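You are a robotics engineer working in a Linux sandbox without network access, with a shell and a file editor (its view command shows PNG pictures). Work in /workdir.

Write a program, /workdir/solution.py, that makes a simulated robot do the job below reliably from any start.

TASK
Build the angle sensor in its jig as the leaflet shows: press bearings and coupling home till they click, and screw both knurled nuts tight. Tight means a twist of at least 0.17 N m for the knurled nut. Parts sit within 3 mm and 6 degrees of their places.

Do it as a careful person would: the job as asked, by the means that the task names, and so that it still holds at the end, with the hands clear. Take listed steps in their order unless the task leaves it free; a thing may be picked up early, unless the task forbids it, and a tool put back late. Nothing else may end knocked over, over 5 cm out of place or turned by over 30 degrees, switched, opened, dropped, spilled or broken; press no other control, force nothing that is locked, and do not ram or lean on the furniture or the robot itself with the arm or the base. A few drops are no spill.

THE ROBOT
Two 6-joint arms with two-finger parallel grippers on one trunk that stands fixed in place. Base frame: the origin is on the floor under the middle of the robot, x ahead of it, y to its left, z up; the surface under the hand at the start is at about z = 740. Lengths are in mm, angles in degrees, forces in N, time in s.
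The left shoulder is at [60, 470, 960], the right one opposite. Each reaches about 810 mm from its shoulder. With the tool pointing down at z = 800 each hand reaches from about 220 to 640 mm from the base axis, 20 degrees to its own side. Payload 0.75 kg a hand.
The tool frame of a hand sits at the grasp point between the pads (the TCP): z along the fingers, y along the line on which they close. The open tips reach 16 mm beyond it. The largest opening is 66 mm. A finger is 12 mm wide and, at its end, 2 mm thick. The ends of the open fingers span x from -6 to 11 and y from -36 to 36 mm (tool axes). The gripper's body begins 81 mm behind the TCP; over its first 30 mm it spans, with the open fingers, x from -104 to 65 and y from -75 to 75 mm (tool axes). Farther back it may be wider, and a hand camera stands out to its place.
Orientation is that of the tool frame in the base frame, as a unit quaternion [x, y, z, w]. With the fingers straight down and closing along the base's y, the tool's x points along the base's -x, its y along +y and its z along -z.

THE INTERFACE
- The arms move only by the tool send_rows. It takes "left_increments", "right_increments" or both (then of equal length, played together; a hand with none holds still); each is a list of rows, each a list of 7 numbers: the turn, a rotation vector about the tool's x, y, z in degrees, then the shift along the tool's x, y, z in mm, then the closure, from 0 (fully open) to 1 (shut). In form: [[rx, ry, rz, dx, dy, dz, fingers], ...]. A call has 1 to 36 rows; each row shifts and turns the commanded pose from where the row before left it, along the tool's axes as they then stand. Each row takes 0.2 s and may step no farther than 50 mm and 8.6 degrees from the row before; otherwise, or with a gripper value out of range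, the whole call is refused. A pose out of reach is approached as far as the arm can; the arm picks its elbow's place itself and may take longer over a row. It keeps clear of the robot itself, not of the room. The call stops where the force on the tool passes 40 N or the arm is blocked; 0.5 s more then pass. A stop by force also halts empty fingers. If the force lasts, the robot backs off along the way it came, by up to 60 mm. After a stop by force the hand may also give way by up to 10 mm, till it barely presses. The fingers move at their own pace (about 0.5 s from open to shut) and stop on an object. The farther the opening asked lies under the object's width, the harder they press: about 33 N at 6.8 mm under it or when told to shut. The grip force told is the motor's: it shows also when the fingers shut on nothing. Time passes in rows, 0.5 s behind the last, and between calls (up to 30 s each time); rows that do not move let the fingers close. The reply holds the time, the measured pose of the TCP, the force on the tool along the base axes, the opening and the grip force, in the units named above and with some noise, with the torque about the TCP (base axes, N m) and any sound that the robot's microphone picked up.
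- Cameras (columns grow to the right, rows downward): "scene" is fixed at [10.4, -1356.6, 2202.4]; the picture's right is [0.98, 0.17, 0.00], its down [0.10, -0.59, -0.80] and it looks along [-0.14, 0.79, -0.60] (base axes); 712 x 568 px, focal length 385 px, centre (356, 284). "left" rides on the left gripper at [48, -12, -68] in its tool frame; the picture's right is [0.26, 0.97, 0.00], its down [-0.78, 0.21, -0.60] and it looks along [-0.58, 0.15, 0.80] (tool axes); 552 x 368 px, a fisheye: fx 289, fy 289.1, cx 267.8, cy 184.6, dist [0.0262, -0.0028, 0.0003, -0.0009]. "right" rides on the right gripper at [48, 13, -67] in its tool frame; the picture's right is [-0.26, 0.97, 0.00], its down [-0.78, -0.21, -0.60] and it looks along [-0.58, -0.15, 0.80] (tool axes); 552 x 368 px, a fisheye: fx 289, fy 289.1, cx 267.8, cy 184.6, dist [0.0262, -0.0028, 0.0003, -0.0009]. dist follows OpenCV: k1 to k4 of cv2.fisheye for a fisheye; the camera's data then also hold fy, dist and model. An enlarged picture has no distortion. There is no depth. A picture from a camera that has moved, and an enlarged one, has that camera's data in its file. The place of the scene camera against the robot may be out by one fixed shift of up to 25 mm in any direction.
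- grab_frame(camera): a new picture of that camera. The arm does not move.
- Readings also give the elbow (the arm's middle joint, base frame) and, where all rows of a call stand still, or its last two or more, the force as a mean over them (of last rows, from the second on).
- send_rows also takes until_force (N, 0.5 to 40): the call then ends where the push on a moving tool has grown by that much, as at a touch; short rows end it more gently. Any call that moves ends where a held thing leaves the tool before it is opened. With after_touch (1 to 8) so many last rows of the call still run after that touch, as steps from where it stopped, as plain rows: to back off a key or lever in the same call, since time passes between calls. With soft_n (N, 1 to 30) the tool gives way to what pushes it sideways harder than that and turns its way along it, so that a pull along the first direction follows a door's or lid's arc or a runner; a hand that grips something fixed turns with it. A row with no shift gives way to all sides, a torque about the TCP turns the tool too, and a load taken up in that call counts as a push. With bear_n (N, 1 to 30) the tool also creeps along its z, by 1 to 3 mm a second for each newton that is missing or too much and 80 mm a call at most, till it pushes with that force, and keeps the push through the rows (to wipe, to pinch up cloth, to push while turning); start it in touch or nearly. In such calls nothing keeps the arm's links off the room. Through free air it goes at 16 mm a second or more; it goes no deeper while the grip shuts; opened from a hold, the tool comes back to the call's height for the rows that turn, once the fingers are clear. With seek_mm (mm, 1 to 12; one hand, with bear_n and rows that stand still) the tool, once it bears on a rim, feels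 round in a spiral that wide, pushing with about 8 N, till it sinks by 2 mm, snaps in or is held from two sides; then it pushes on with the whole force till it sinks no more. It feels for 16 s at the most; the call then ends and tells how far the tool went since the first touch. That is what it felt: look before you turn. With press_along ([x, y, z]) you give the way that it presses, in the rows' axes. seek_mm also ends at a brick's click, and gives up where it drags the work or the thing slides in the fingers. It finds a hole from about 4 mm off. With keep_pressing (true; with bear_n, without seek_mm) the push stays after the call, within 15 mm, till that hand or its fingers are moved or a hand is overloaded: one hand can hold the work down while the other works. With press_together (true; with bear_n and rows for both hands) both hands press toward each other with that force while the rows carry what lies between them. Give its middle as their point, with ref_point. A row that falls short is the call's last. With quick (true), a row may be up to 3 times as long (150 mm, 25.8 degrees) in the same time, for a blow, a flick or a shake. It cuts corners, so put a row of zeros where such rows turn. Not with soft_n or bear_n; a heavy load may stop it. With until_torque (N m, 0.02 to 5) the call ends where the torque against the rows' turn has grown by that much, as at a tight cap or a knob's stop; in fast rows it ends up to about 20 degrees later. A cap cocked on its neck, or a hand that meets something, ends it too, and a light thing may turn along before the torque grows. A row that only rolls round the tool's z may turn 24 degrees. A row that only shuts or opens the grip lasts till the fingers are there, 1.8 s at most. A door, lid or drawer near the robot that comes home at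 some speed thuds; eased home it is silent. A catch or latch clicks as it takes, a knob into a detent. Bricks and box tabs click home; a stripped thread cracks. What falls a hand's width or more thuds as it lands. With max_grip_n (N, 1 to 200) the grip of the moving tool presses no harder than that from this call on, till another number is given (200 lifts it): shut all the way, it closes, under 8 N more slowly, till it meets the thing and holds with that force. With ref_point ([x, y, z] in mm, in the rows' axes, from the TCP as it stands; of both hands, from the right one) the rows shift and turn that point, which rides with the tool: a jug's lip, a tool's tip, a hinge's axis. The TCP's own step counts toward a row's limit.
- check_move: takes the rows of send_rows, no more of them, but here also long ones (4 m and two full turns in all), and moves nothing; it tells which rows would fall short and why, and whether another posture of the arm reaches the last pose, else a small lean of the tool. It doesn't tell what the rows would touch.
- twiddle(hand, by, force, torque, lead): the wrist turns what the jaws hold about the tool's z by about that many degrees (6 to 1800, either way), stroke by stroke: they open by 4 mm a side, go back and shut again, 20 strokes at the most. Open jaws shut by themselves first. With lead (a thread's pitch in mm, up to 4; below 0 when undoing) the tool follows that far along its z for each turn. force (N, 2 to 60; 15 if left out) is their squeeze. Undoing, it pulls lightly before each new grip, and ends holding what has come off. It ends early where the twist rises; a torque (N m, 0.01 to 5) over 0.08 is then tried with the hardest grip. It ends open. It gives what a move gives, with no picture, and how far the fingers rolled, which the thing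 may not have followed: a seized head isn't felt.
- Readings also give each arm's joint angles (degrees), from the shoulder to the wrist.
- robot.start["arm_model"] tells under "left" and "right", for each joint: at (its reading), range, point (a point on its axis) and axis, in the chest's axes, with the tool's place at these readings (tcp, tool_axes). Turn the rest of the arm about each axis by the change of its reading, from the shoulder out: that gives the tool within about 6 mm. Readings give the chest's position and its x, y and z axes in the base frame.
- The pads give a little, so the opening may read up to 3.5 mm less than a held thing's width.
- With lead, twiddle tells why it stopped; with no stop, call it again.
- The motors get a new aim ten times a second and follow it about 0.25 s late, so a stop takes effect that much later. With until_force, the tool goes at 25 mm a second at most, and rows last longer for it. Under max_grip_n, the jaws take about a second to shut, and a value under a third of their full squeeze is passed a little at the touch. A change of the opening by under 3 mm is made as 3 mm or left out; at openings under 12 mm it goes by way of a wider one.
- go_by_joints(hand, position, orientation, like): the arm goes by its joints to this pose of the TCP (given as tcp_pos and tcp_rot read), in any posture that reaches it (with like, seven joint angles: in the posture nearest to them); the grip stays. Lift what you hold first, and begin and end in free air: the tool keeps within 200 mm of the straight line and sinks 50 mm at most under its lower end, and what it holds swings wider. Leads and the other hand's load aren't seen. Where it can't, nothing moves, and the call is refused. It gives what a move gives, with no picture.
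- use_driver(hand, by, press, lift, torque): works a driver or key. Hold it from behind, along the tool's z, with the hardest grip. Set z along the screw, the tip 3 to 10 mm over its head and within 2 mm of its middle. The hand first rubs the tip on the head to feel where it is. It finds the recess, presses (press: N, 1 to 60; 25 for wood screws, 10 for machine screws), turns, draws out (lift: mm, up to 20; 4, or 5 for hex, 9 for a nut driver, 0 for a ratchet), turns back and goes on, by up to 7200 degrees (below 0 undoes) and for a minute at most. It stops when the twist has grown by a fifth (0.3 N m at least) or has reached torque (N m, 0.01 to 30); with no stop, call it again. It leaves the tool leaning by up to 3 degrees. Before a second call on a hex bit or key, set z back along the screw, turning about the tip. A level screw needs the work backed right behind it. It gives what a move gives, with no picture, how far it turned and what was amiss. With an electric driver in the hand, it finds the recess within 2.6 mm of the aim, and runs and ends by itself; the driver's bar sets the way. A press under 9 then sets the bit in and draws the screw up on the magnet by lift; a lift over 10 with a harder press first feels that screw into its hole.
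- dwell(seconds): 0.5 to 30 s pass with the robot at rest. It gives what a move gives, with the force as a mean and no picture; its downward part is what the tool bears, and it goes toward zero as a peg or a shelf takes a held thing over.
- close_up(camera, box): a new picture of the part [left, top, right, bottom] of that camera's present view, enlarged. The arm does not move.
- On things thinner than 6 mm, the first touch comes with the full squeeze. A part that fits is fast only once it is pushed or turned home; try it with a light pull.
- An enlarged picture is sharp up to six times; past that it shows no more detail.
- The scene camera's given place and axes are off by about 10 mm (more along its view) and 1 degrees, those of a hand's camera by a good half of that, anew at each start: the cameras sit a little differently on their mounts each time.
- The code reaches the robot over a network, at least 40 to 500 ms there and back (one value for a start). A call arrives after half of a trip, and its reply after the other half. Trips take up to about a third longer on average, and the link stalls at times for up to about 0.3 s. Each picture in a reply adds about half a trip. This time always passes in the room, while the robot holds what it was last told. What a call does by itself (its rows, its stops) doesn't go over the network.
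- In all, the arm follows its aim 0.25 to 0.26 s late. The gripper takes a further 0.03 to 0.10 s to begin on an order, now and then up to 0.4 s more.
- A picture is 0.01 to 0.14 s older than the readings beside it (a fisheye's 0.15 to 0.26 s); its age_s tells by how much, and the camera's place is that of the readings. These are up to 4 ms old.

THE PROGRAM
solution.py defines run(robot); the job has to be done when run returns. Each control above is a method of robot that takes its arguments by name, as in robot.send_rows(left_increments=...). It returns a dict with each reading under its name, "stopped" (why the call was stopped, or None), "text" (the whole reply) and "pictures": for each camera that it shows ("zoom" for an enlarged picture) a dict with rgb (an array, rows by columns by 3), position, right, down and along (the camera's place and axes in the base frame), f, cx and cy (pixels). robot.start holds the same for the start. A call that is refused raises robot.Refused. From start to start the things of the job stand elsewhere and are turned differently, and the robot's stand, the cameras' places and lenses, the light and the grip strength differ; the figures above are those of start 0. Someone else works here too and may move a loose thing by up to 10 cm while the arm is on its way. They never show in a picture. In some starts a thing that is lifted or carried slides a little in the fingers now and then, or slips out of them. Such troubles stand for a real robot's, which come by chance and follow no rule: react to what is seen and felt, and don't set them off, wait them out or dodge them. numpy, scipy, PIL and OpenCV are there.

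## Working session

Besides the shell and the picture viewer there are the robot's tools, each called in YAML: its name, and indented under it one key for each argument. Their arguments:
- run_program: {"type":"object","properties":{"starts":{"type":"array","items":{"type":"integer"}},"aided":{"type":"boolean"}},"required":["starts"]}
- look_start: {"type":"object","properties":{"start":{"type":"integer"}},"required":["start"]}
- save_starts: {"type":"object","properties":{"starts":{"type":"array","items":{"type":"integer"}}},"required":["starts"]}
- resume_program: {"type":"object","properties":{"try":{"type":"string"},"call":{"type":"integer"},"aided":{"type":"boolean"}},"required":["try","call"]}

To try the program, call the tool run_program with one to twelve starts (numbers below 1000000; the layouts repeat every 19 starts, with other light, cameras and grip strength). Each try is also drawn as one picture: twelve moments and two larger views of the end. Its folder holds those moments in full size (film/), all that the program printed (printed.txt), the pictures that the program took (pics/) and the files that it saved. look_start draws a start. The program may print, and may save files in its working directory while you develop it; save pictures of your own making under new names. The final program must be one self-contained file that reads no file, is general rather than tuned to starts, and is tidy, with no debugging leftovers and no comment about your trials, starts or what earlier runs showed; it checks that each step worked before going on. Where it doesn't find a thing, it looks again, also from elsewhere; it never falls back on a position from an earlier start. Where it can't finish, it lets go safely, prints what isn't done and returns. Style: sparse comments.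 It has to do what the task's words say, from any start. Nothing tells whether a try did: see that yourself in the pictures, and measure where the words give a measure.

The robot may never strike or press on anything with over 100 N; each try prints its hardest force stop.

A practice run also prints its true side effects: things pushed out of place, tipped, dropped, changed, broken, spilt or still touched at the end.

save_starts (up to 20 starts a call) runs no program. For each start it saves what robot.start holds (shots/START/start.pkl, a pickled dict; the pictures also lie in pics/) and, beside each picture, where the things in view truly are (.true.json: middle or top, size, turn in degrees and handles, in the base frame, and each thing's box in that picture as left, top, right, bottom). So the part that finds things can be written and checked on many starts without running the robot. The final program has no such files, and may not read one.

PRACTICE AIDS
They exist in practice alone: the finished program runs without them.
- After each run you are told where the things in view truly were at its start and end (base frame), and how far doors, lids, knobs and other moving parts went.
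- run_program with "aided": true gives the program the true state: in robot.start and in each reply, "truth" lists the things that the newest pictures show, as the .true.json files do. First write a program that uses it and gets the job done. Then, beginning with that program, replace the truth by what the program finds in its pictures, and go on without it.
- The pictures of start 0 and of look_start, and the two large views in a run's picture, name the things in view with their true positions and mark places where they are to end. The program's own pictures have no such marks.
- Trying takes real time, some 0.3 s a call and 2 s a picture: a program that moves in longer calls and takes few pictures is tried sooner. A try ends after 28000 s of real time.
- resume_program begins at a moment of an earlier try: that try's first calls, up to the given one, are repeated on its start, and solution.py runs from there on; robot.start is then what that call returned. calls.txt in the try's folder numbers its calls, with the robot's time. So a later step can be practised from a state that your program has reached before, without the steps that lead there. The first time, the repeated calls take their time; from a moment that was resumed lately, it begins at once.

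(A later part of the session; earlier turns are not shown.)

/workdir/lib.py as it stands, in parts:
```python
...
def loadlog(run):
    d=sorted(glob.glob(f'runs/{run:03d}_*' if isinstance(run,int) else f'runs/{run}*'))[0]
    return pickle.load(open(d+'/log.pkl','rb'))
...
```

```bash
cd /workdir; cat vis.py dev.py x.py e.py cp.py sh.py o.sh
```

```text
import copy

import cv2
import numpy as np
from scipy.spatial import ConvexHull
from scipy.spatial.transform import Rotation as Rot


def rot(v):
    return cv2.Rodrigues(np.asarray(v, float))[0]


def rotvec(R):
    return Rot.from_matrix(R).as_rotvec()


def pose(p=(0, 0, 0), R=None):
    T = np.eye(4)
    T[:3, 3] = p
    if R is not None:
        T[:3, :3] = R
    return T


def inv(T):
    return pose(-T[:3, :3].T @ T[:3, 3], T[:3, :3].T)


def apply(T, P):
    return np.asarray(P, float) @ T[:3, :3].T + T[:3, 3]


def yawed(p, yaw):
    return pose(p, rot([0, 0, np.radians(yaw)]))


def twist(x, centre=(0, 0, 0)):
    """Shift x[:3] (mm) and turn x[3:] (degrees) about a centre."""
    R = rot(np.radians(x[3:]))
    return pose(centre - R @ centre + x[:3], R)


def untwist(T, centre=(0, 0, 0)):
    return np.r_[apply(T, centre) - centre, np.degrees(rotvec(T[:3, :3]))]


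class View:
    """One picture and its lens."""

    def __init__(self, pic):
        self.rgb = pic['rgb']
        self.img = cv2.GaussianBlur(self.rgb.astype(np.float32), (0, 0), 0.7)
        self.h, self.w = self.rgb.shape[:2]
        self.f, self.c = pic['f'], np.array([pic['cx'], pic['cy']]) - 0.5
        self.dist = pic.get('dist') if pic.get('model') == 'fisheye' else None
        axes = np.array([pic['right'], pic['down'], pic['along']], float).T
        self.read = pose(pic['position'], Rot.from_matrix(axes).as_matrix())
        self.maps = None

    def halved(self):
        small = copy.copy(self)
        small.img = cv2.resize(self.img, (self.w // 2, self.h // 2), interpolation=cv2.INTER_AREA)
        small.h, small.w = small.img.shape[:2]
        small.f, small.c, small.maps = self.f / 2, (self.c - 0.5) / 2, None
        return small

    def bend(self, a):
        k, b = self.dist, a * a
        return a * (1 + b * (k[0] + b * (k[1] + b * (k[2] + b * k[3]))))

    def project(self, P):
        if self.dist is None:
            return self.c + self.f * P[..., :2] / np.maximum(P[..., 2:], 1e-3)
        r = np.maximum(np.hypot(P[..., 0], P[..., 1]), 1e-9)
        a = np.minimum(np.arctan2(r, P[..., 2]), 1.5)
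        return self.c + (self.f * self.bend(a) / r)[..., None] * P[..., :2]

    def rays(self, uv):
        d = (np.asarray(uv, float) - self.c) / self.f
        r = np.maximum(np.linalg.norm(d, axis=-1), 1e-9)
        a = np.arctan(r) if self.dist is None else r.copy()
        if self.dist is not None:
            for _ in range(6):
                a += r - self.bend(a)
        return np.concatenate([d * (np.sin(a) / r)[..., None], np.cos(a)[..., None]], -1)

    def inside(self, uv, margin=2):
        return ((uv >= margin) & (uv <= np.array([self.w, self.h]) - 1 - margin)).all(-1)

    def sample(self, uv):
        uv = np.asarray(uv, np.float32)
        flat = uv.reshape(len(uv), -1, 2)
        out = cv2.remap(self.img, flat, None, cv2.INTER_LINEAR, borderMode=cv2.BORDER_REPLICATE)
        return out.reshape(uv.shape[:-1] + (3,))


class Shape:
    """A rigid thing made of upright turned bodies and boxes, with the edges that a camera sees on it."""

    def __init__(self):
        self.points, self.tangents, self.steps = [], [], []
        self.flanks, self.cones, self.hulls = [], [], []

    def circle(self, r, z, at=(0, 0)):
        n = 24 if r < 7 else 48
        a = np.arange(n) * 2 * np.pi / n
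        c, s = np.cos(a), np.sin(a)
        self.points.append(np.c_[at[0] + r * c, at[1] + r * s, np.full(n, z)])
        self.tangents.append(np.c_[-s, c, 0 * a])
        self.steps.append(np.full(n, 2 * np.pi * r / n))
        return self

    def line(self, a, b, n=None):
        a, b = np.array(a, float), np.array(b, float)
        size = np.linalg.norm(b - a)
        n = n or max(3, int(size / 3))
        self.points.append(a + (np.arange(n)[:, None] + 0.5) / n * (b - a))
        self.tangents.append(np.tile((b - a) / size, (n, 1)))
        self.steps.append(np.full(n, size / n))
        return self

    def turned(self, profile, at=(0, 0), rims=None):
        for (r0, z0), (r1, z1) in zip(profile, profile[1:]):
            if z1 > z0:
                self.cones.append((*at, r0, z0, r1, z1))
                if z1 - z0 > 2.5 and abs(r1 - r0) < 0.2 * (z1 - z0):
                    self.flanks.append((*at, r0, z0, r1, z1))
        for i, (r, z) in enumerate(profile):
            if rims is None or i in rims:
                self.circle(r, z, at)
        return self

    def box(self, low, high, edges=True):
        (x0, y0, z0), (x1, y1, z1) = low, high
        self.hulls.append(np.c_[np.r_[np.eye(3), -np.eye(3)], np.r_[-np.array(high), low]])
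        corners = [(x0, y0), (x1, y0), (x1, y1), (x0, y1)]
        for a, b in zip(corners, corners[1:] + corners[:1]) if edges else ():
            self.line((*a, z1), (*b, z1)).line((*a, z0), (*b, z0))
        return self

    def solid(self, corners):
        self.hulls.append(np.unique(ConvexHull(corners).equations.round(6), axis=0))
        return self

    def edges(self, eye):
        """Points, tangents and spacings of all edges, with the outlines seen from eye."""
        P, D, S = list(self.points), list(self.tangents), list(self.steps)
        for x, y, r0, z0, r1, z1 in self.flanks:
            n = max(3, int((z1 - z0) / 1.5 + 0.3))
            t = (np.arange(n)[:, None] + 0.5) / n
            far = max(np.hypot(eye[0] - x, eye[1] - y), r0 + 1e-3)
            for side in (-1, 1):
                a = np.arctan2(eye[1] - y, eye[0] - x) + side * np.arccos(r0 / far)
                low, high = (np.array([x + r * np.cos(a), y + r * np.sin(a), z]) for r, z in ((r0, z0), (r1, z1)))
                P.append(low + t * (high - low))
                D.append(np.tile((high - low) / np.linalg.norm(high - low), (n, 1)))
                S.append(np.full(n, (z1 - z0) / n))
        return np.concatenate(P), np.concatenate(D), np.concatenate(S)

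    def distance(self, P):
        """Rough distance of points that come from above; whatever lies lower than all of them is left out."""
        floor, gaps = P[:, 2].min() + 0.5, [99.0]
        for H in self.hulls:
            H = H[H[:, 2] > -0.5]
            if -H[H[:, 2].argmax(), 3] > floor:
                gaps.append((P @ H[:, :3].T + H[:, 3]).max(1).min())
        for x, y, r0, _, r1, top in self.cones:
            if top > floor:
                gaps.append(np.maximum(np.hypot(P[:, 0] - x, P[:, 1] - y) - max(r0, r1), P[:, 2] - top).min())
        return min(gaps)

    def hides(self, eye, P, slack=-0.15):
        """Whether the shape, grown by slack, lies between eye and each point."""
        d = P - eye
        hit = np.zeros(len(P), bool)
        for H in self.hulls:
            k = d @ H[:, :3].T
            t = -(H[:, :3] @ eye + H[:, 3] - slack) / np.where(np.abs(k) < 1e-9, 1e-9, k)
            hit |= np.where(k < 0, t, 0).max(1).clip(0) < np.where(k >= 0, t, 1).min(1).clip(None, 1)
        if self.cones:
            x, y, r0, z0, r1, z1 = np.array(self.cones).T[:, :, None]
            dz = np.where(np.abs(d[:, 2]) < 1e-6, 1e-6, d[:, 2])
            ta, tb = (z0 - slack - eye[2]) / dz, (z1 + slack - eye[2]) / dz
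            t0, t1 = np.minimum(ta, tb).clip(0), np.maximum(ta, tb).clip(None, 1)
            ex, ey, slope = eye[0] - x, eye[1] - y, (r1 - r0) / (z1 - z0)
            re, rd = r0 + slack + slope * (eye[2] - z0), slope * dz
            a = d[:, 0] ** 2 + d[:, 1] ** 2 - rd ** 2
            b = ex * d[:, 0] + ey * d[:, 1] - re * rd
            c = ex ** 2 + ey ** 2 - re ** 2
            mid = np.clip(-b / np.maximum(a, 1e-9), t0, np.maximum(t0, t1))
            gap = np.min([a * t * t + 2 * b * t + c for t in (t0, t1, mid)], 0)
            hit |= ((t0 < t1) & (gap < 0)).any(0)
        return hit


def hidden(eye, P, things, slack):
    out = np.zeros(len(P), bool)
    for shape, T in things:
        B = inv(T)
        out |= shape.hides(apply(B, eye), apply(B, P), slack)
    return out


def seen_edges(view, things, blockers, spacing=3.0):
    """Visible edge points of things, in the camera's frame, with picture normals and weights."""
    eye, found = np.zeros(3), []
    for shape, T in things:
        P, D, S = shape.edges(inv(T)[:3, 3])
        found.append((apply(T, P), D @ T[:3, :3].T, S))
    P, D, S = map(np.concatenate, zip(*found))
    uv = view.project(P)
    index = np.flatnonzero(view.inside(uv, 4) & (P[:, 2] > 5))
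    index = index[~hidden(eye, P[index], things, -0.15)]
    index = index[~hidden(eye, P[index], blockers, 0.8)]
    P, uv = P[index], uv[index]
    along = (view.project(P + 0.01 * D[index]) - uv) * 100
    size = np.maximum(np.linalg.norm(along, axis=1), 1e-9)
    normal = np.c_[along[:, 1], -along[:, 0]] / size[:, None]
    return P, uv, normal, np.minimum(1, size * S[index] / spacing), index


def edge_profiles(view, uv, normal, reach):
    """Contrast across each edge point at whole-pixel offsets from -reach to reach."""
    across = np.arange(-reach - 1, reach + 2)[None, :, None, None] * normal[:, None, None]
    along = np.array([-1.5, 0, 1.5])[None, None, :, None] * (normal[:, ::-1] * [-1, 1])[:, None, None]
    patch = view.sample(uv[:, None, None] + across + along)
    line = patch.mean(2)
    step = np.linalg.norm(line[:, 2:] - line[:, :-2], axis=-1)
    skew = np.linalg.norm(patch[:, 1:-1, 2] - patch[:, 1:-1, 0], axis=-1) / 1.5
    return step, skew, line[:, 1:-1].mean(-1)


def edge_peaks(view, uv, normal, reach, count=4):
    """Offsets and strengths (0 to 1) of the clearest edges across each point."""
    g, skew, light = edge_profiles(view, uv, normal, reach + 1)
    a, b, c = g[:, :-2], g[:, 1:-1], g[:, 2:]
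    clear = np.maximum(b - 1.5 * skew[:, 1:-1], 0) / (8 + 0.15 * light[:, 1:-1])
    strength = np.where((b > a) & (b >= c), clear ** 2 / (1 + clear ** 2), 0)
    offset = np.arange(-reach, reach + 1) + 0.5 * (a - c) / np.minimum(a - 2 * b + c, -1e-6)
    best = np.argsort(-strength, 1)[:, :count]
    return np.take_along_axis(offset, best, 1).clip(-99, 99), np.take_along_axis(strength, best, 1)


def soft_match(shift, offset, strength, sigma):
    """Residual and weight of each edge point, shared among the edges near it."""
    r = offset - shift[:, None]
    w = strength * np.exp(-0.5 * (r / sigma) ** 2)
    total = w.sum(1)
    return (w * r).sum(1) / np.maximum(total, 1e-9), total / (total + 0.15)


def fit(views, things, T, spread, centre=(0, 0, 0), blockers=(), reach=8, prior=None):
    """Refines T, the pose of things in the camera's frame, on the pictures' edges.

    spread is the doubt of the prior pose in mm and degrees along the things' axes, about centre.
    Returns the pose, the share of edges that were found, and the doubt that is left."""
    prior = T if prior is None else prior
    spread = np.asarray(spread, float)
    W = np.diag(spread ** -2.0) if spread.ndim == 1 else np.linalg.inv(spread)
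    centre = np.asarray(centre, float)
    share, H = 0.0, W
    for span in [reach] + [r for r in (10, 5) if r < reach] + [3]:
        rows = []
        for view in views:
            P, uv, normal, weight, _ = seen_edges(view, [(s, T @ B) for s, B in things], blockers)
            if len(P):
                local = apply(inv(T), P)
                J = np.stack([((view.project(apply(T @ twist(x, centre), local)) - uv) * normal).sum(1) * 100
                              for x in np.eye(6) / 100], 1)
                rows.append((J, weight, *edge_peaks(view, uv, normal, span)))
        if not rows:
            break
        J, weight, offset, strength = map(np.concatenate, zip(*rows))
        x, x0 = np.zeros(6), untwist(inv(T) @ prior, centre)
        for sigma in np.geomspace(span / 2, max(0.7, span / 5), 8):
            r, w = soft_match(J @ x, offset, strength, sigma)
            gain = w * weight / (6 * sigma ** 2)
            H = J.T @ (J * gain[:, None]) + W
            x += np.linalg.solve(H, J.T @ (gain * r) + W @ (x0 - x))
        T = T @ twist(x, centre)
        share = (w * weight).sum() / (weight.sum() + 10)
    return T, share, np.linalg.inv(H)


def edge_maps(view):
    """How much each pixel looks like an edge, for eight directions."""
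    gx, gy = (cv2.Sobel(view.img, -1, *d, scale=0.25) for d in ((1, 0), (0, 1)))
    floor = 8 + 0.15 * view.img.mean(2)
    maps = []
    for a in np.arange(8) * np.pi / 8:
        c, s = np.cos(a), np.sin(a)
        clear = np.linalg.norm(gx * c + gy * s, axis=2) - 1.5 * np.linalg.norm(gy * c - gx * s, axis=2)
        clear = (clear.clip(0) / floor).astype(np.float32) ** 2
        m = cv2.GaussianBlur(cv2.dilate(clear / (1 + clear), np.ones((3, 3))), (0, 0), 1.2)
        maps.append(np.pad(m - cv2.blur(m, (25, 25)), 1))
    return np.array(maps)


def outline(view, things, T, blockers, count):
    """A fair sample of the visible edge points, and the direction of each in the picture."""
    P, _, normal, weight, _ = seen_edges(view, [(s, T @ B) for s, B in things], blockers)
    if len(P) < 10:
        return None, None
    pick = np.searchsorted(np.cumsum(weight), (np.arange(count) + 0.5) / count * weight.sum())
    return P[pick], np.round(np.arctan2(normal[pick, 1], normal[pick, 0]) / np.pi * 8).astype(int) % 8


def likeness(view, P, way):
    """How well each set of points lies on edges of the picture."""
    if view.maps is None:
        view.maps = edge_maps(view)
    at = np.rint(view.project(P)).astype(int) + 1
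    return view.maps[way, at[..., 1].clip(0, view.h + 1), at[..., 0].clip(0, view.w + 1)].mean(1)


def search(view, things, T, turns, shifts, blockers=(), keep=3, count=300):
    """The likeliest of the poses that these turns and shifts, in the camera's frame, make of T."""
    P, way = outline(view, things, T, blockers, count)
    if P is None:
        return [T]
    score = [likeness(view, P @ turns[i:i + 1000].transpose(0, 2, 1) + shifts[i:i + 1000, None], way)
             for i in range(0, len(turns), 1000)]
    best, seen = [], []
    for i in np.argsort(-np.concatenate(score))[:300]:
        at = view.project(P @ turns[i].T + shifts[i])
        if all(np.linalg.norm(at - other, axis=1).mean() > 6 for other in seen):
            seen.append(at)
            best.append(pose(shifts[i], turns[i]) @ T)
        if len(best) == keep:
            break
    return best


def lattice(*axes):
    return np.stack(np.meshgrid(*axes, indexing='ij'), -1).reshape(-1, len(axes))


def swing(view, things, T, blockers=(), reach=40, keep=3):
    """The likeliest poses that a turn of the camera by up to reach pixels would give."""
    grid = np.arange(-reach, reach + 1, 2.0) / view.f
    turns = Rot.from_rotvec(lattice(grid, grid, [0])).as_matrix()
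    return search(view, things, T, turns, np.zeros((len(turns), 3)), blockers, keep)
import sys, pickle, time, traceback
np.set_printoptions(precision=2, suppress=True, linewidth=190)
class Logged:
    def __init__(s, robot):
        s.r = robot; s.start = robot.start; s.Refused = robot.Refused; s.log = [('start', {}, s.slim(robot.start), {})]; s.base = 0
    def slim(s, r):
        r = dict(r)
        if 'pictures' in r: r['pictures'] = {k: {a: b for a, b in p.items() if a != 'rgb'} for k, p in r['pictures'].items()}
        return r
    def note(s, things=None, T=None, blockers=(), **kw):
        d = s.log[-1][3]; d.update(kw)
        if things is not None:
            names = {id(v): k for k, v in {**SHAPES, **FINGERS}.items()}
            d.setdefault('draw', []).append(([(names.get(id(a)), T @ B) for a, B in things], [(names.get(id(a)), B) for a, B in blockers]))
    def __getattr__(s, name):
        f = getattr(s.r, name)
        def call(**kw):
            t = time.time(); r = f(**kw); s.log.append((name, kw, s.slim(r), {'real': time.time() - t})); return r
        return call
def logged(main):
    def run(robot):
        out = sys.stdout; sys.stdout = open('out.txt', 'w', buffering=1); R = Logged(robot); t = time.time()
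        try: main(R)
        except BaseException: traceback.print_exc(file=sys.stdout); print('EXC', traceback.format_exc()[-600:], file=out)
        finally:
            pickle.dump(R.log, open('log.pkl', 'wb')); sys.stdout = out; print('calls', len(R.log) - 1, 'real %.0f' % (time.time() - t), 'cpu %.0f' % time.process_time())
    return run
def _named(robot):
    d = {'robot': robot, **{'s:' + k: v for k, v in SHAPES.items()}, **{'f:%d' % k: v for k, v in FINGERS.items()}}
    d.update({'c:' + k: v for k, v in globals().items() if isinstance(v, type) and getattr(v, '__module__', None) == Shape.__module__})
    return d
def keep(robot, obj, name):
    ids = {id(v): k for k, v in _named(robot).items()}
    class P(pickle.Pickler):
        def persistent_id(s, o): return ids.get(id(o))
    n = robot.base + len(robot.log) - 1
    with open('ck_%s.pkl' % name, 'wb') as f: P(f).dump((n, obj))
    print('CHECKPOINT', name, 'call', n)
def restore(robot, run, name):
    d = _named(robot)
    class U(pickle.Unpickler):
        def persistent_load(s, k): return d[k]
    robot.base, obj = U(open('/workdir/runs/%s/ck_%s.pkl' % (run, name), 'rb')).load()
    return obj
def show(h, what, T=None):
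    print(' ', what, 't', h.reply['clock'], 'miss', untwist(h.tool @ inv(T), apply(T, CORNER)) if T is not None else '', 'F', h.force, 'gap', h.gap, h.reply[h.side + '_gripper_force'], h.reply['stopped'] or '', [l for l in h.reply['text'].split('\n') if 'hear' in l])
def tell(j, h):
    robot = j.robot; r = robot.dwell(seconds=0.5); h.read(r)
    odd = [p for p in j.parts if p.state in ('held', 'missing') or p.state == 'loose' and p.doubt == FALLEN]
    print('TROUBLE', [(p.kind, p.state) for p in odd], h.reply['clock'], h.tool[:3, 3], h.gap, [(t['name'], t['centre'], t['tilt'], t['yaw']) for t in r.get('truth', []) if any(p.kind in t['name'] for p in odd)])
    keep(robot, j, 't%d' % (robot.base + len(robot.log) - 1))
def go(robot, j, first=0, last=99):
    for i, (name, action, *args) in list(enumerate(j.steps()))[first:last]:
        action(*args); keep(robot, j, 's%d' % (i + 1))
    j.park(j.busy); print('ALL DONE', j.busy.reply['clock'])
@logged
def run(robot):
    j = Job(robot)
    for h in j.right, j.left: j.survey(j.use(h))
    print([p.colour for p in j.parts]); keep(robot, j, 's0')
    go(robot, j)
from lib import *
import sys
for run in sys.argv[1:]:
    L=loadlog(run); out=open(glob.glob('runs/%s'%run)[0]+'/out.txt').read()
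    if 'MOUNT coupling' not in out: continue
    out=out[out.index('MOUNT coupling'):].split('\n'); pushes=[]
    for l in out:
        if l.startswith('Once'): break
        if l.startswith('  push'): pushes.append((l.split()[1],float(l.split()[3])))
    clocks={r.get('clock'):i for i,(n,kw,r,c) in enumerate(L) if 'clock' in r}
    if not pushes: print(run,'no push'); continue
    r=L[clocks[pushes[0][1]]-1][2]; z=rtcp(r,'right')[:3,2]
    print(run,'head %.0f tilt %.0f grip %.0f'%(np.degrees(np.arctan2(z[1],z[0])),np.degrees(np.arccos(-z[2])),r['right_gripper_force']),end=' | ')
    for f,t in [('0',r['clock'])]+pushes:
        r=L[clocks[t]][2]; c=[x for x in r['truth'] if 'coupl' in x['name']][0]
        print('%s:%d,%d,%d/%d F%.0f%s'%(f,c['centre'][0]-540,c['centre'][1],c['centre'][2]-773,c['tilt'],r['right_contact_force'][2],'*' if 'snap' in r['text'] else ''),end=' ')
    print()
from lib import *
import sys,os
run=sys.argv[1]; L,V=views(run); a=int(sys.argv[2]); b=int(sys.argv[3]); W=int(sys.argv[4]) if len(sys.argv)>4 else 480
ims=[drawn(v,W/v.w,.8) for v in V if a<=v.i<=b]; print([v.i for v in V]); save(ims,min(len(ims),max(1,1700//W)))
cat runs/$1*/out.txt | sed 's/\] \[ *[0-9.]* .*\]$//' | grep -v 'load share 0.[5-9]\|sight.*share 0.[5-9].*odd [0-9]\.\|shut\|down t' | cut -c1-160 | tail -${2:-100}
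```

```bash
cd /workdir; python3 cp.py 038_start6 038_start8 038_start9 038_start11 038_start12 038_start13 038_start14 038_start15 038_start16 038_start17; cat lib.py; ls runs/038_start11 | head -50; cat runs/038_start11/printed.txt | tail -30
```

```text
038_start6 head 63 tilt 42 grip 33 | 0:1,1,70/1 F7 6:0,0,68/2 F6 12:0,0,67/0 F12 18:-1,0,66/0 F16 23:-1,-1,64/7 F19 27:-1,-1,64/8 F25 31:-1,-1,64/8 F29 34:-1,-1,64/8 F32 
038_start8 head 44 tilt 39 grip 31 | 0:0,1,68/1 F7 6:-1,0,67/0 F5 12:-1,0,67/0 F12 18:-1,0,67/0 F15 23:-1,0,66/1 F18 27:-1,-1,66/3 F22 31:-2,-1,64/7 F24 34:-2,-1,64/8 F27 
038_start9 head 26 tilt 42 grip 33 | 0:0,-1,69/0 F6 6:-2,-2,68/6 F6 12:-2,-2,67/8 F12 18:-3,-2,66/14 F21 23:-3,-2,66/14 F24 27:-3,-2,66/14 F27 31:-3,-2,66/14 F30 34:-3,-2,66/14 F30 
038_start11 head 29 tilt 40 grip 32 | 0:0,0,68/0 F9 6:0,0,67/1 F7 12:0,0,67/1 F12 18:0,0,66/1 F16 23:-1,-1,62/6 F18* 
038_start12 head 30 tilt 39 grip 33 | 0:1,1,69/0 F7 6:0,0,68/0 F6 12:0,0,67/0 F12 18:0,-1,67/0 F16 23:0,-1,66/0 F18 27:-1,-1,66/3 F22 31:-1,-1,64/6 F25 34:-1,-1,64/6 F28 
038_start13 head 65 tilt 42 grip 33 | 0:1,2,70/3 F6 6:1,0,68/4 F6 12:1,0,68/4 F12 18:0,0,66/3 F17 23:0,-1,62/4 F18* 
038_start14 head 19 tilt 45 grip 33 | 0:1,1,70/2 F8 6:0,0,68/3 F7 12:0,0,67/3 F13 18:-1,0,66/1 F17 23:-1,0,66/0 F20 27:-2,-1,63/7 F22 31:-2,-1,62/7 F26* 
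038_start15 head 59 tilt 40 grip 32 | 0:0,0,68/0 F7 6:0,0,68/0 F6 12:0,-1,67/3 F13 18:-1,-2,66/12 F20 23:-1,-2,66/12 F22 27:-1,-2,66/12 F26 31:-1,-2,66/12 F28 34:-1,-2,66/12 F33 
038_start16 head 56 tilt 39 grip 29 | 0:0,1,69/1 F5 6:0,0,68/1 F8 12:-1,0,67/0 F12 18:-1,0,67/1 F16 23:-1,-1,66/3 F19 27:-1,-1,63/8 F21* 
038_start17 head 56 tilt 38 grip 33 | 0:1,0,69/0 F7 6:0,0,68/0 F6 12:0,0,67/1 F11 18:0,0,66/2 F16 23:-1,-1,64/7 F22 27:-1,-1,64/7 F26 31:-1,-1,64/7 F28 34:-1,-1,64/7 F30 
from dbg import *
for f in ('parts.py','arm.py','hand.py'): exec(open(f).read())
def loadlog(run):
    d=sorted(glob.glob(f'runs/{run:03d}_*' if isinstance(run,int) else f'runs/{run}*'))[0]
    return pickle.load(open(d+'/log.pkl','rb'))
def rtcp(r,h): return pose(r[h+'_tcp_pos'],Rot.from_quat(r[h+'_tcp_rot']).as_matrix())
def rq(r,h): return np.radians(r[h+'_joint angles'])[Chain.USED]
def commands(L,h):
    T=None
    for n,kw,r,_ in L:
        if n=='go_by_joints' and kw['hand']==h: T=pose(kw['position'],Rot.from_quat(kw['orientation']).as_matrix())
        elif n=='send_rows' and h+'_increments' in kw and T is not None:
            for row in kw[h+'_increments']: T=T@pose(row[3:6],rot(np.radians(row[:3])))
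            yield T,r,kw
def views(run):
    d=sorted(glob.glob(f'runs/{run:03d}_*' if isinstance(run,int) else f'runs/{run}*'))[0]; L=pickle.load(open(d+'/log.pkl','rb')); out=[]; last=None
    files=sorted((f for f in glob.glob(d+'/pics/*.png') if '/000_' not in f),key=lambda f:int(f.split('/')[-1].split('_')[0]))
    for i,(n,kw,r,c) in enumerate(L):
        if 'left_tcp_pos' in r: last=r
        if n in('grab_frame','close_up'):
            h=kw['camera']; v=load(files[len(out)]); v.i=i; v.hand=h; v.r=last; v.note=c
            if h!='scene': v.gap=last[h+'_grip_width']; v.tcp=rtcp(last,h); v.mount=inv(v.tcp)@v.read
            out.append(v)
    return L,out
def findmount(v):
    th=fingers(v.gap); T=inv(v.mount)
    sh=lattice(np.arange(-14,14.1,.8),np.arange(-14,14.1,.8),np.arange(-21,22,3))
    R=[fit([v],th,t,[8,8,8,.7,.7,.7],v.mount[:3,3],reach=10,prior=T) for t in search(v,th,T,np.tile(np.eye(3),(len(sh),1,1)),sh,count=150)]
    return max(R,key=lambda r:r[1])
def scan(v,th,C,mid,block,span=(170,130)):
    T=C@pose(mid); g=lattice(np.arange(-span[0],span[0]+1,7),np.arange(-span[1],span[1]+1,7),np.arange(-180,180,5))
    R=Rot.from_euler('z',g[:,2:],degrees=True).as_matrix(); turns=T[:3,:3]@R@T[:3,:3].T
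    shifts=apply(T,np.c_[g[:,:2],0*g[:,0]])-turns@T[:3,3]
    c=search(v.halved(),th,T,turns,shifts,keep=8,count=200)
    R=[fit([v],th,t,[10,10,10,3,3,5],np.zeros(3),block,reach=10) for t in c]
    return sorted(R,key=lambda r:-r[1])

def drawn(v,scale=1,gamma=1):
    img=overlay(v,[],scale=scale,gamma=gamma); S={**SHAPES,**FINGERS}
    for (th,bl),c in zip(v.note.get('draw',[])[-3:],((255,0,255),(0,255,255),(255,255,0))):
        img=overlay(v,[(S[a],B) for a,B in th if a in S],[(S[a],B) for a,B in bl if a in S],scale,c,img)
    cv2.putText(img,str(v.i),(4,14),0,.5,(255,255,255)); return img
class Fake:
    def __init__(s,k=0): s.start=pickle.load(open(f'shots/{k}/start.pkl','rb'))
    def note(s,**k): pass
calls.txt
ck_nut0.pkl
ck_nut1.pkl
ck_s0.pkl
ck_s1.pkl
ck_s10.pkl
ck_s11.pkl
ck_s12.pkl
ck_s13.pkl
ck_s14.pkl
ck_s15.pkl
ck_s16.pkl
ck_s2.pkl
ck_s3.pkl
ck_s4.pkl
ck_s5.pkl
ck_s6.pkl
ck_s7.pkl
ck_s8.pkl
ck_s9.pkl
ck_t264.pkl
ck_t433.pkl
film
film.png
log.pkl
out.txt
pics
printed.txt
solution.py
calls 761 real 2073 cpu 56
```

```bash
cd /workdir; ls start0 start0/pics; python3 - <<'E'
from lib import *
L=loadlog('038_start11')
for i in range(len(L)-40,len(L)):
    n,kw,r,_=L[i]
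    c=[x for x in r.get('truth',[]) if 'coupl' in x['name']]
    print(i,n,r.get('clock'),c and (c[0]['centre'],c[0]['tilt'],c[0]['yaw']), r.get('right_contact_force'), r.get('right_torque'),r.get('right_grip_width'),'snap' in r['text'])
print([x for x in L[-1][2].get('truth',[]) if 'coupl' in x['name']])
E
grep -A40 'MOUNT coupling' runs/038_start11/out.txt | cut -c1-200
```

```text
start0:
pics

start0/pics:
000_left.json
000_left.png
000_right.json
000_right.png
000_scene.json
000_scene.png
722 send_rows 1227.8 ([579.0, -191.0, 759.0], 0, -102.0) [5.6, 2.8, -1.1] [-0.04, 0.12, 0.03] 34.7 False
723 send_rows 1229.5 ([579.0, -191.0, 759.0], 0, -102.0) [-3.5, -3.8, 0.7] [0.07, -0.07, 0.0] 34.7 False
724 send_rows 1231.0 ([579.0, -191.0, 759.0], 0, -102.0) [1.3, 1.4, 0.0] [-0.04, 0.09, -0.03] 34.7 False
725 send_rows 1232.9 ([579.0, -191.0, 759.0], 0, -102.0) [-0.1, 0.3, -3.0] [0.08, -0.11, 0.03] 34.7 False
726 send_rows 1238.2 ([579.0, -191.0, 759.0], 0, -102.0) [0.7, 0.7, 1.8] [-0.07, 0.04, -0.08] 38.6 False
727 dwell 1239.3 ([579.0, -191.0, 759.0], 0, -102.0) [0.7, 1.1, 2.1] [-0.04, 0.02, -0.11] 38.6 False
728 grab_frame None ([579.0, -191.0, 759.0], 0, -102.0) None None None False
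729 send_rows 1240.8 ([579.0, -191.0, 759.0], 0, -102.0) [-4.0, -1.4, 2.1] [-0.08, 0.02, -0.09] 38.6 False
730 dwell 1241.9 ([579.0, -191.0, 759.0], 0, -102.0) [-2.2, -2.9, 2.4] [-0.08, 0.03, -0.09] 38.6 False
731 grab_frame None ([579.0, -191.0, 759.0], 0, -102.0) None None None False
732 send_rows 1243.5 ([579.0, -191.0, 759.0], 0, -102.0) [-2.9, -2.3, 1.2] [-0.05, 0.02, -0.08] 38.6 False
733 send_rows 1244.6 ([579.0, -191.0, 759.0], 0, -102.0) [-3.5, -3.4, 1.0] [0.09, -0.04, 0.08] 38.6 False
734 send_rows 1246.0 ([579.0, -192.0, 759.0], 0, -102.0) [0.7, 0.0, 0.6] [0.0, -0.01, -0.06] 22.8 False
735 send_rows 1247.6 ([579.0, -192.0, 774.0], 0, -102.0) [4.2, 2.8, -2.6] [0.09, -0.05, 0.1] 22.8 False
736 dwell 1248.7 ([579.0, -192.0, 774.0], 0, -102.0) [3.5, 3.1, -2.9] [0.04, 0.01, 0.05] 22.8 False
737 grab_frame None ([579.0, -192.0, 774.0], 0, -102.0) None None None False
738 send_rows 1252.7 ([539.0, -3.0, 864.0], 0, -61.0) [-1.3, -1.6, 1.0] [-0.08, 0.09, -0.05] 22.8 False
739 dwell 1253.8 ([539.0, -3.0, 863.0], 0, -61.0) [-1.1, -1.7, 1.9] [-0.06, 0.06, -0.03] 22.8 False
740 grab_frame None ([539.0, -3.0, 863.0], 0, -61.0) None None None False
741 send_rows 1255.3 ([540.0, -1.0, 847.0], 1, -61.0) [-1.9, -2.6, 1.0] [-0.09, 0.12, -0.06] 22.8 False
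742 dwell 1256.4 ([539.0, -1.0, 847.0], 1, -61.0) [-2.3, -1.7, 1.1] [-0.06, 0.07, 0.01] 22.8 False
743 grab_frame None ([539.0, -1.0, 847.0], 1, -61.0) None None None False
744 send_rows 1257.8 ([542.0, 1.0, 853.0], 0, -61.0) [6.3, 6.1, -0.9] [-0.1, 0.09, -0.04] 22.8 False
745 send_rows 1259.0 ([540.0, 1.0, 850.0], 0, -60.0) [-0.8, -1.2, 1.1] [0.12, -0.04, 0.01] 22.8 False
746 send_rows 1260.1 ([540.0, 1.0, 850.0], 0, -60.0) [4.0, 4.8, -1.3] [0.03, -0.02, -0.01] 22.8 False
747 send_rows 1261.3 ([539.0, 0.0, 850.0], 0, -60.0) [2.3, 1.8, -1.8] [0.06, -0.11, 0.04] 22.8 False
748 send_rows 1262.5 ([540.0, 1.0, 851.0], 0, -60.0) [-3.8, -3.8, 0.5] [-0.05, 0.05, -0.02] 22.8 False
749 send_rows 1263.7 ([540.0, 1.0, 851.0], 0, -60.0) [0.9, 0.0, 0.1] [-0.01, -0.01, -0.01] 22.8 False
750 send_rows 1265.3 ([541.0, 0.0, 843.0], 0, -60.0) [0.3, 0.3, 3.2] [-0.11, 0.11, -0.05] 22.8 False
751 send_rows 1266.7 ([541.0, 1.0, 843.0], 0, -60.0) [-0.1, 0.7, 10.4] [-0.18, 0.18, -0.04] 22.8 False
752 send_rows 1268.1 ([540.0, 0.0, 841.0], 0, -60.0) [1.6, 3.0, 8.8] [-0.04, 0.04, -0.07] 22.8 False
753 send_rows 1269.5 ([540.0, 0.0, 840.0], 1, -61.0) [2.0, 0.5, 6.6] [0.18, -0.26, 0.08] 22.8 False
754 send_rows 1270.8 ([540.0, 0.0, 840.0], 1, -61.0) [5.5, 3.6, 12.3] [0.1, -0.16, -0.04] 22.8 False
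755 send_rows 1272.2 ([540.0, 0.0, 839.0], 1, -61.0) [4.8, 3.4, 15.5] [0.09, -0.17, -0.05] 22.8 False
756 send_rows 1273.6 ([539.0, -1.0, 835.0], 6, -61.0) [8.0, 7.1, 18.5] [0.07, -0.16, -0.02] 22.8 True
757 send_rows 1275.2 ([539.0, 0.0, 835.0], 5, -61.0) [1.7, 0.3, -1.4] [-0.05, 0.1, -0.05] 29.7 False
758 send_rows 1277.6 ([539.0, 0.0, 835.0], 5, -61.0) [0.1, -0.6, -2.6] [0.07, -0.06, 0.04] 29.7 False
759 dwell 1278.7 ([539.0, 0.0, 835.0], 5, -61.0) [-0.2, 1.2, -2.1] [0.04, -0.08, 0.02] 29.7 False
760 grab_frame None ([539.0, 0.0, 835.0], 5, -61.0) None None None False
761 send_rows 1282.5 ([539.0, 0.0, 835.0], 5, -61.0) [3.7, 1.8, 0.3] [0.06, -0.11, 0.0] 29.7 False
[{'name': 'shaft coupling', 'centre': [539.0, 0.0, 835.0], 'size': [24.0, 24.0, 26.0], 'yaw': -61.0, 'tilt': 5, 'foot_top_z': [821.0, 850.0]}]
== MOUNT coupling None 1232.9 725
plan coupling 12.42 [ 580.06 -188.06  747.25] [ 0.63 -0.13 -0.76]
  sight kit tray share 0.73 odd 1.3 [-0.39 -0.38 -0.06 -0.06 -0.03 -0.05] [0.2  0.14 0.19 0.09 0.11 0.12]
  see share 0.65 [-0.04  0.07 -0.07 -0.   -0.    0.  ] [0.27 0.1  0.19 0.1  0.1  2.  ]
  sight kit tray share 0.72 odd 0.3 [ 0.1  -0.11  0.07 -0.02 -0.01 -0.02] [0.18 0.14 0.17 0.09 0.1  0.11]
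  see share 0.63 [ 0.3  -0.02 -0.06  0.   -0.01  0.  ] [0.42 0.12 0.17 0.1  0.1  2.  ]
  down t 1244.6 miss [-0.7   0.64 -0.59  0.04  0.04  0.18] F [-3.5 -3.4  1. ] gap 38.6 0.0  []
  shut t 1246.0 miss [-0.38  0.21 -0.29 -0.   -0.07 -0.07] F [1.   0.95 0.2 ] gap 22.8 32.6  []
  load share 0.66 [ 0.05 -0.11  0.27 -0.03 -0.16 -0.  ] [0.5  0.15 0.2  0.53 0.72 2.  ]
  seat merit 8.86
  load share 0.63 [ 0.01  0.04  0.01  0.1  -0.07  0.  ] [0.5  0.16 0.2  0.55 0.74 2.  ]
  sight plate share 0.67 odd 0.8 [ 0.18 -0.2   0.12 -0.01 -0.01  0.13] [0.2  0.11 0.12 0.1  0.14 0.11]
  load share 0.59 [-0.02 -0.01 -0.05 -0.01  0.18 -0.  ] [0.52 0.16 0.22 0.55 0.79 2.  ]
  sight plate share 0.64 odd 1.2 [-0.02  0.18 -0.14  0.04  0.06  0.06] [0.15 0.08 0.08 0.07 0.12 0.09]
  hover [ 0.3   0.42 78.2 ] 1263.7
  lower to 68.0 extra 0.0 [ 1.33  0.19 70.28] F [0.3 0.3 3.2]
  lower to 68.0 extra 2.0 [ 1.59  1.02 69.76] F [-0.1  0.7 10.4]
  lower to 68.0 extra 3.8 [ 0.4   0.32 67.43] F [1.6 3.  8.8]
  push 6 t 1269.5 miss [ 0.05 -0.45  0.49  0.13 -0.23 -0.37] F [2.69 0.37 6.27] gap 22.8 33.3  []
  push 12 t 1270.8 miss [ 0.13 -0.57  0.49  0.44 -0.1  -0.63] F [ 4.63  3.53 11.99] gap 22.8 33.5  []
  push 18 t 1272.2 miss [-0.03 -0.75  0.5   0.45  0.12 -0.47] F [ 5.3   3.58 15.94] gap 22.8 32.9  []
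  push 23 t 1273.6 miss [-0.94 -1.46  0.51  0.38  0.51 -0.61] F [ 6.65  5.78 18.47] gap 22.8 33.0  ['heard: snap']
  sight plate share 0.66 odd 0.5 [-0.09 -0.25 -0.06  0.01  0.03  0.06] [0.17 0.09 0.1  0.08 0.12 0.11]
  see share 0.60 [ 0.21  0.1   0.59  0.14 -4.85 -0.01] [0.44 0.17 0.31 0.58 0.71 2.  ]
  see share 0.21 [-0.13  0.1   0.33  0.86  0.22 -0.  ] [0.7  0.22 0.41 1.11 1.51 2.  ]
  see share 0.22 [-0.03  0.02 -0.03  0.86  1.59  0.  ] [0.73 0.22 0.36 1.19 1.14 2.  ]
  see share 0.17 [-0.1  -0.06  1.04  0.25  2.01  0.01] [0.78 0.22 0.44 1.05 1.55 2.  ]
INSPECT coupling 0.68 [ 0.21  0.1   0.59  0.14 -4.85 -0.01] [([539.0, 0.0, 835.0], 5)]
CHECKPOINT s16 call 760
ALL DONE 1282.5
```

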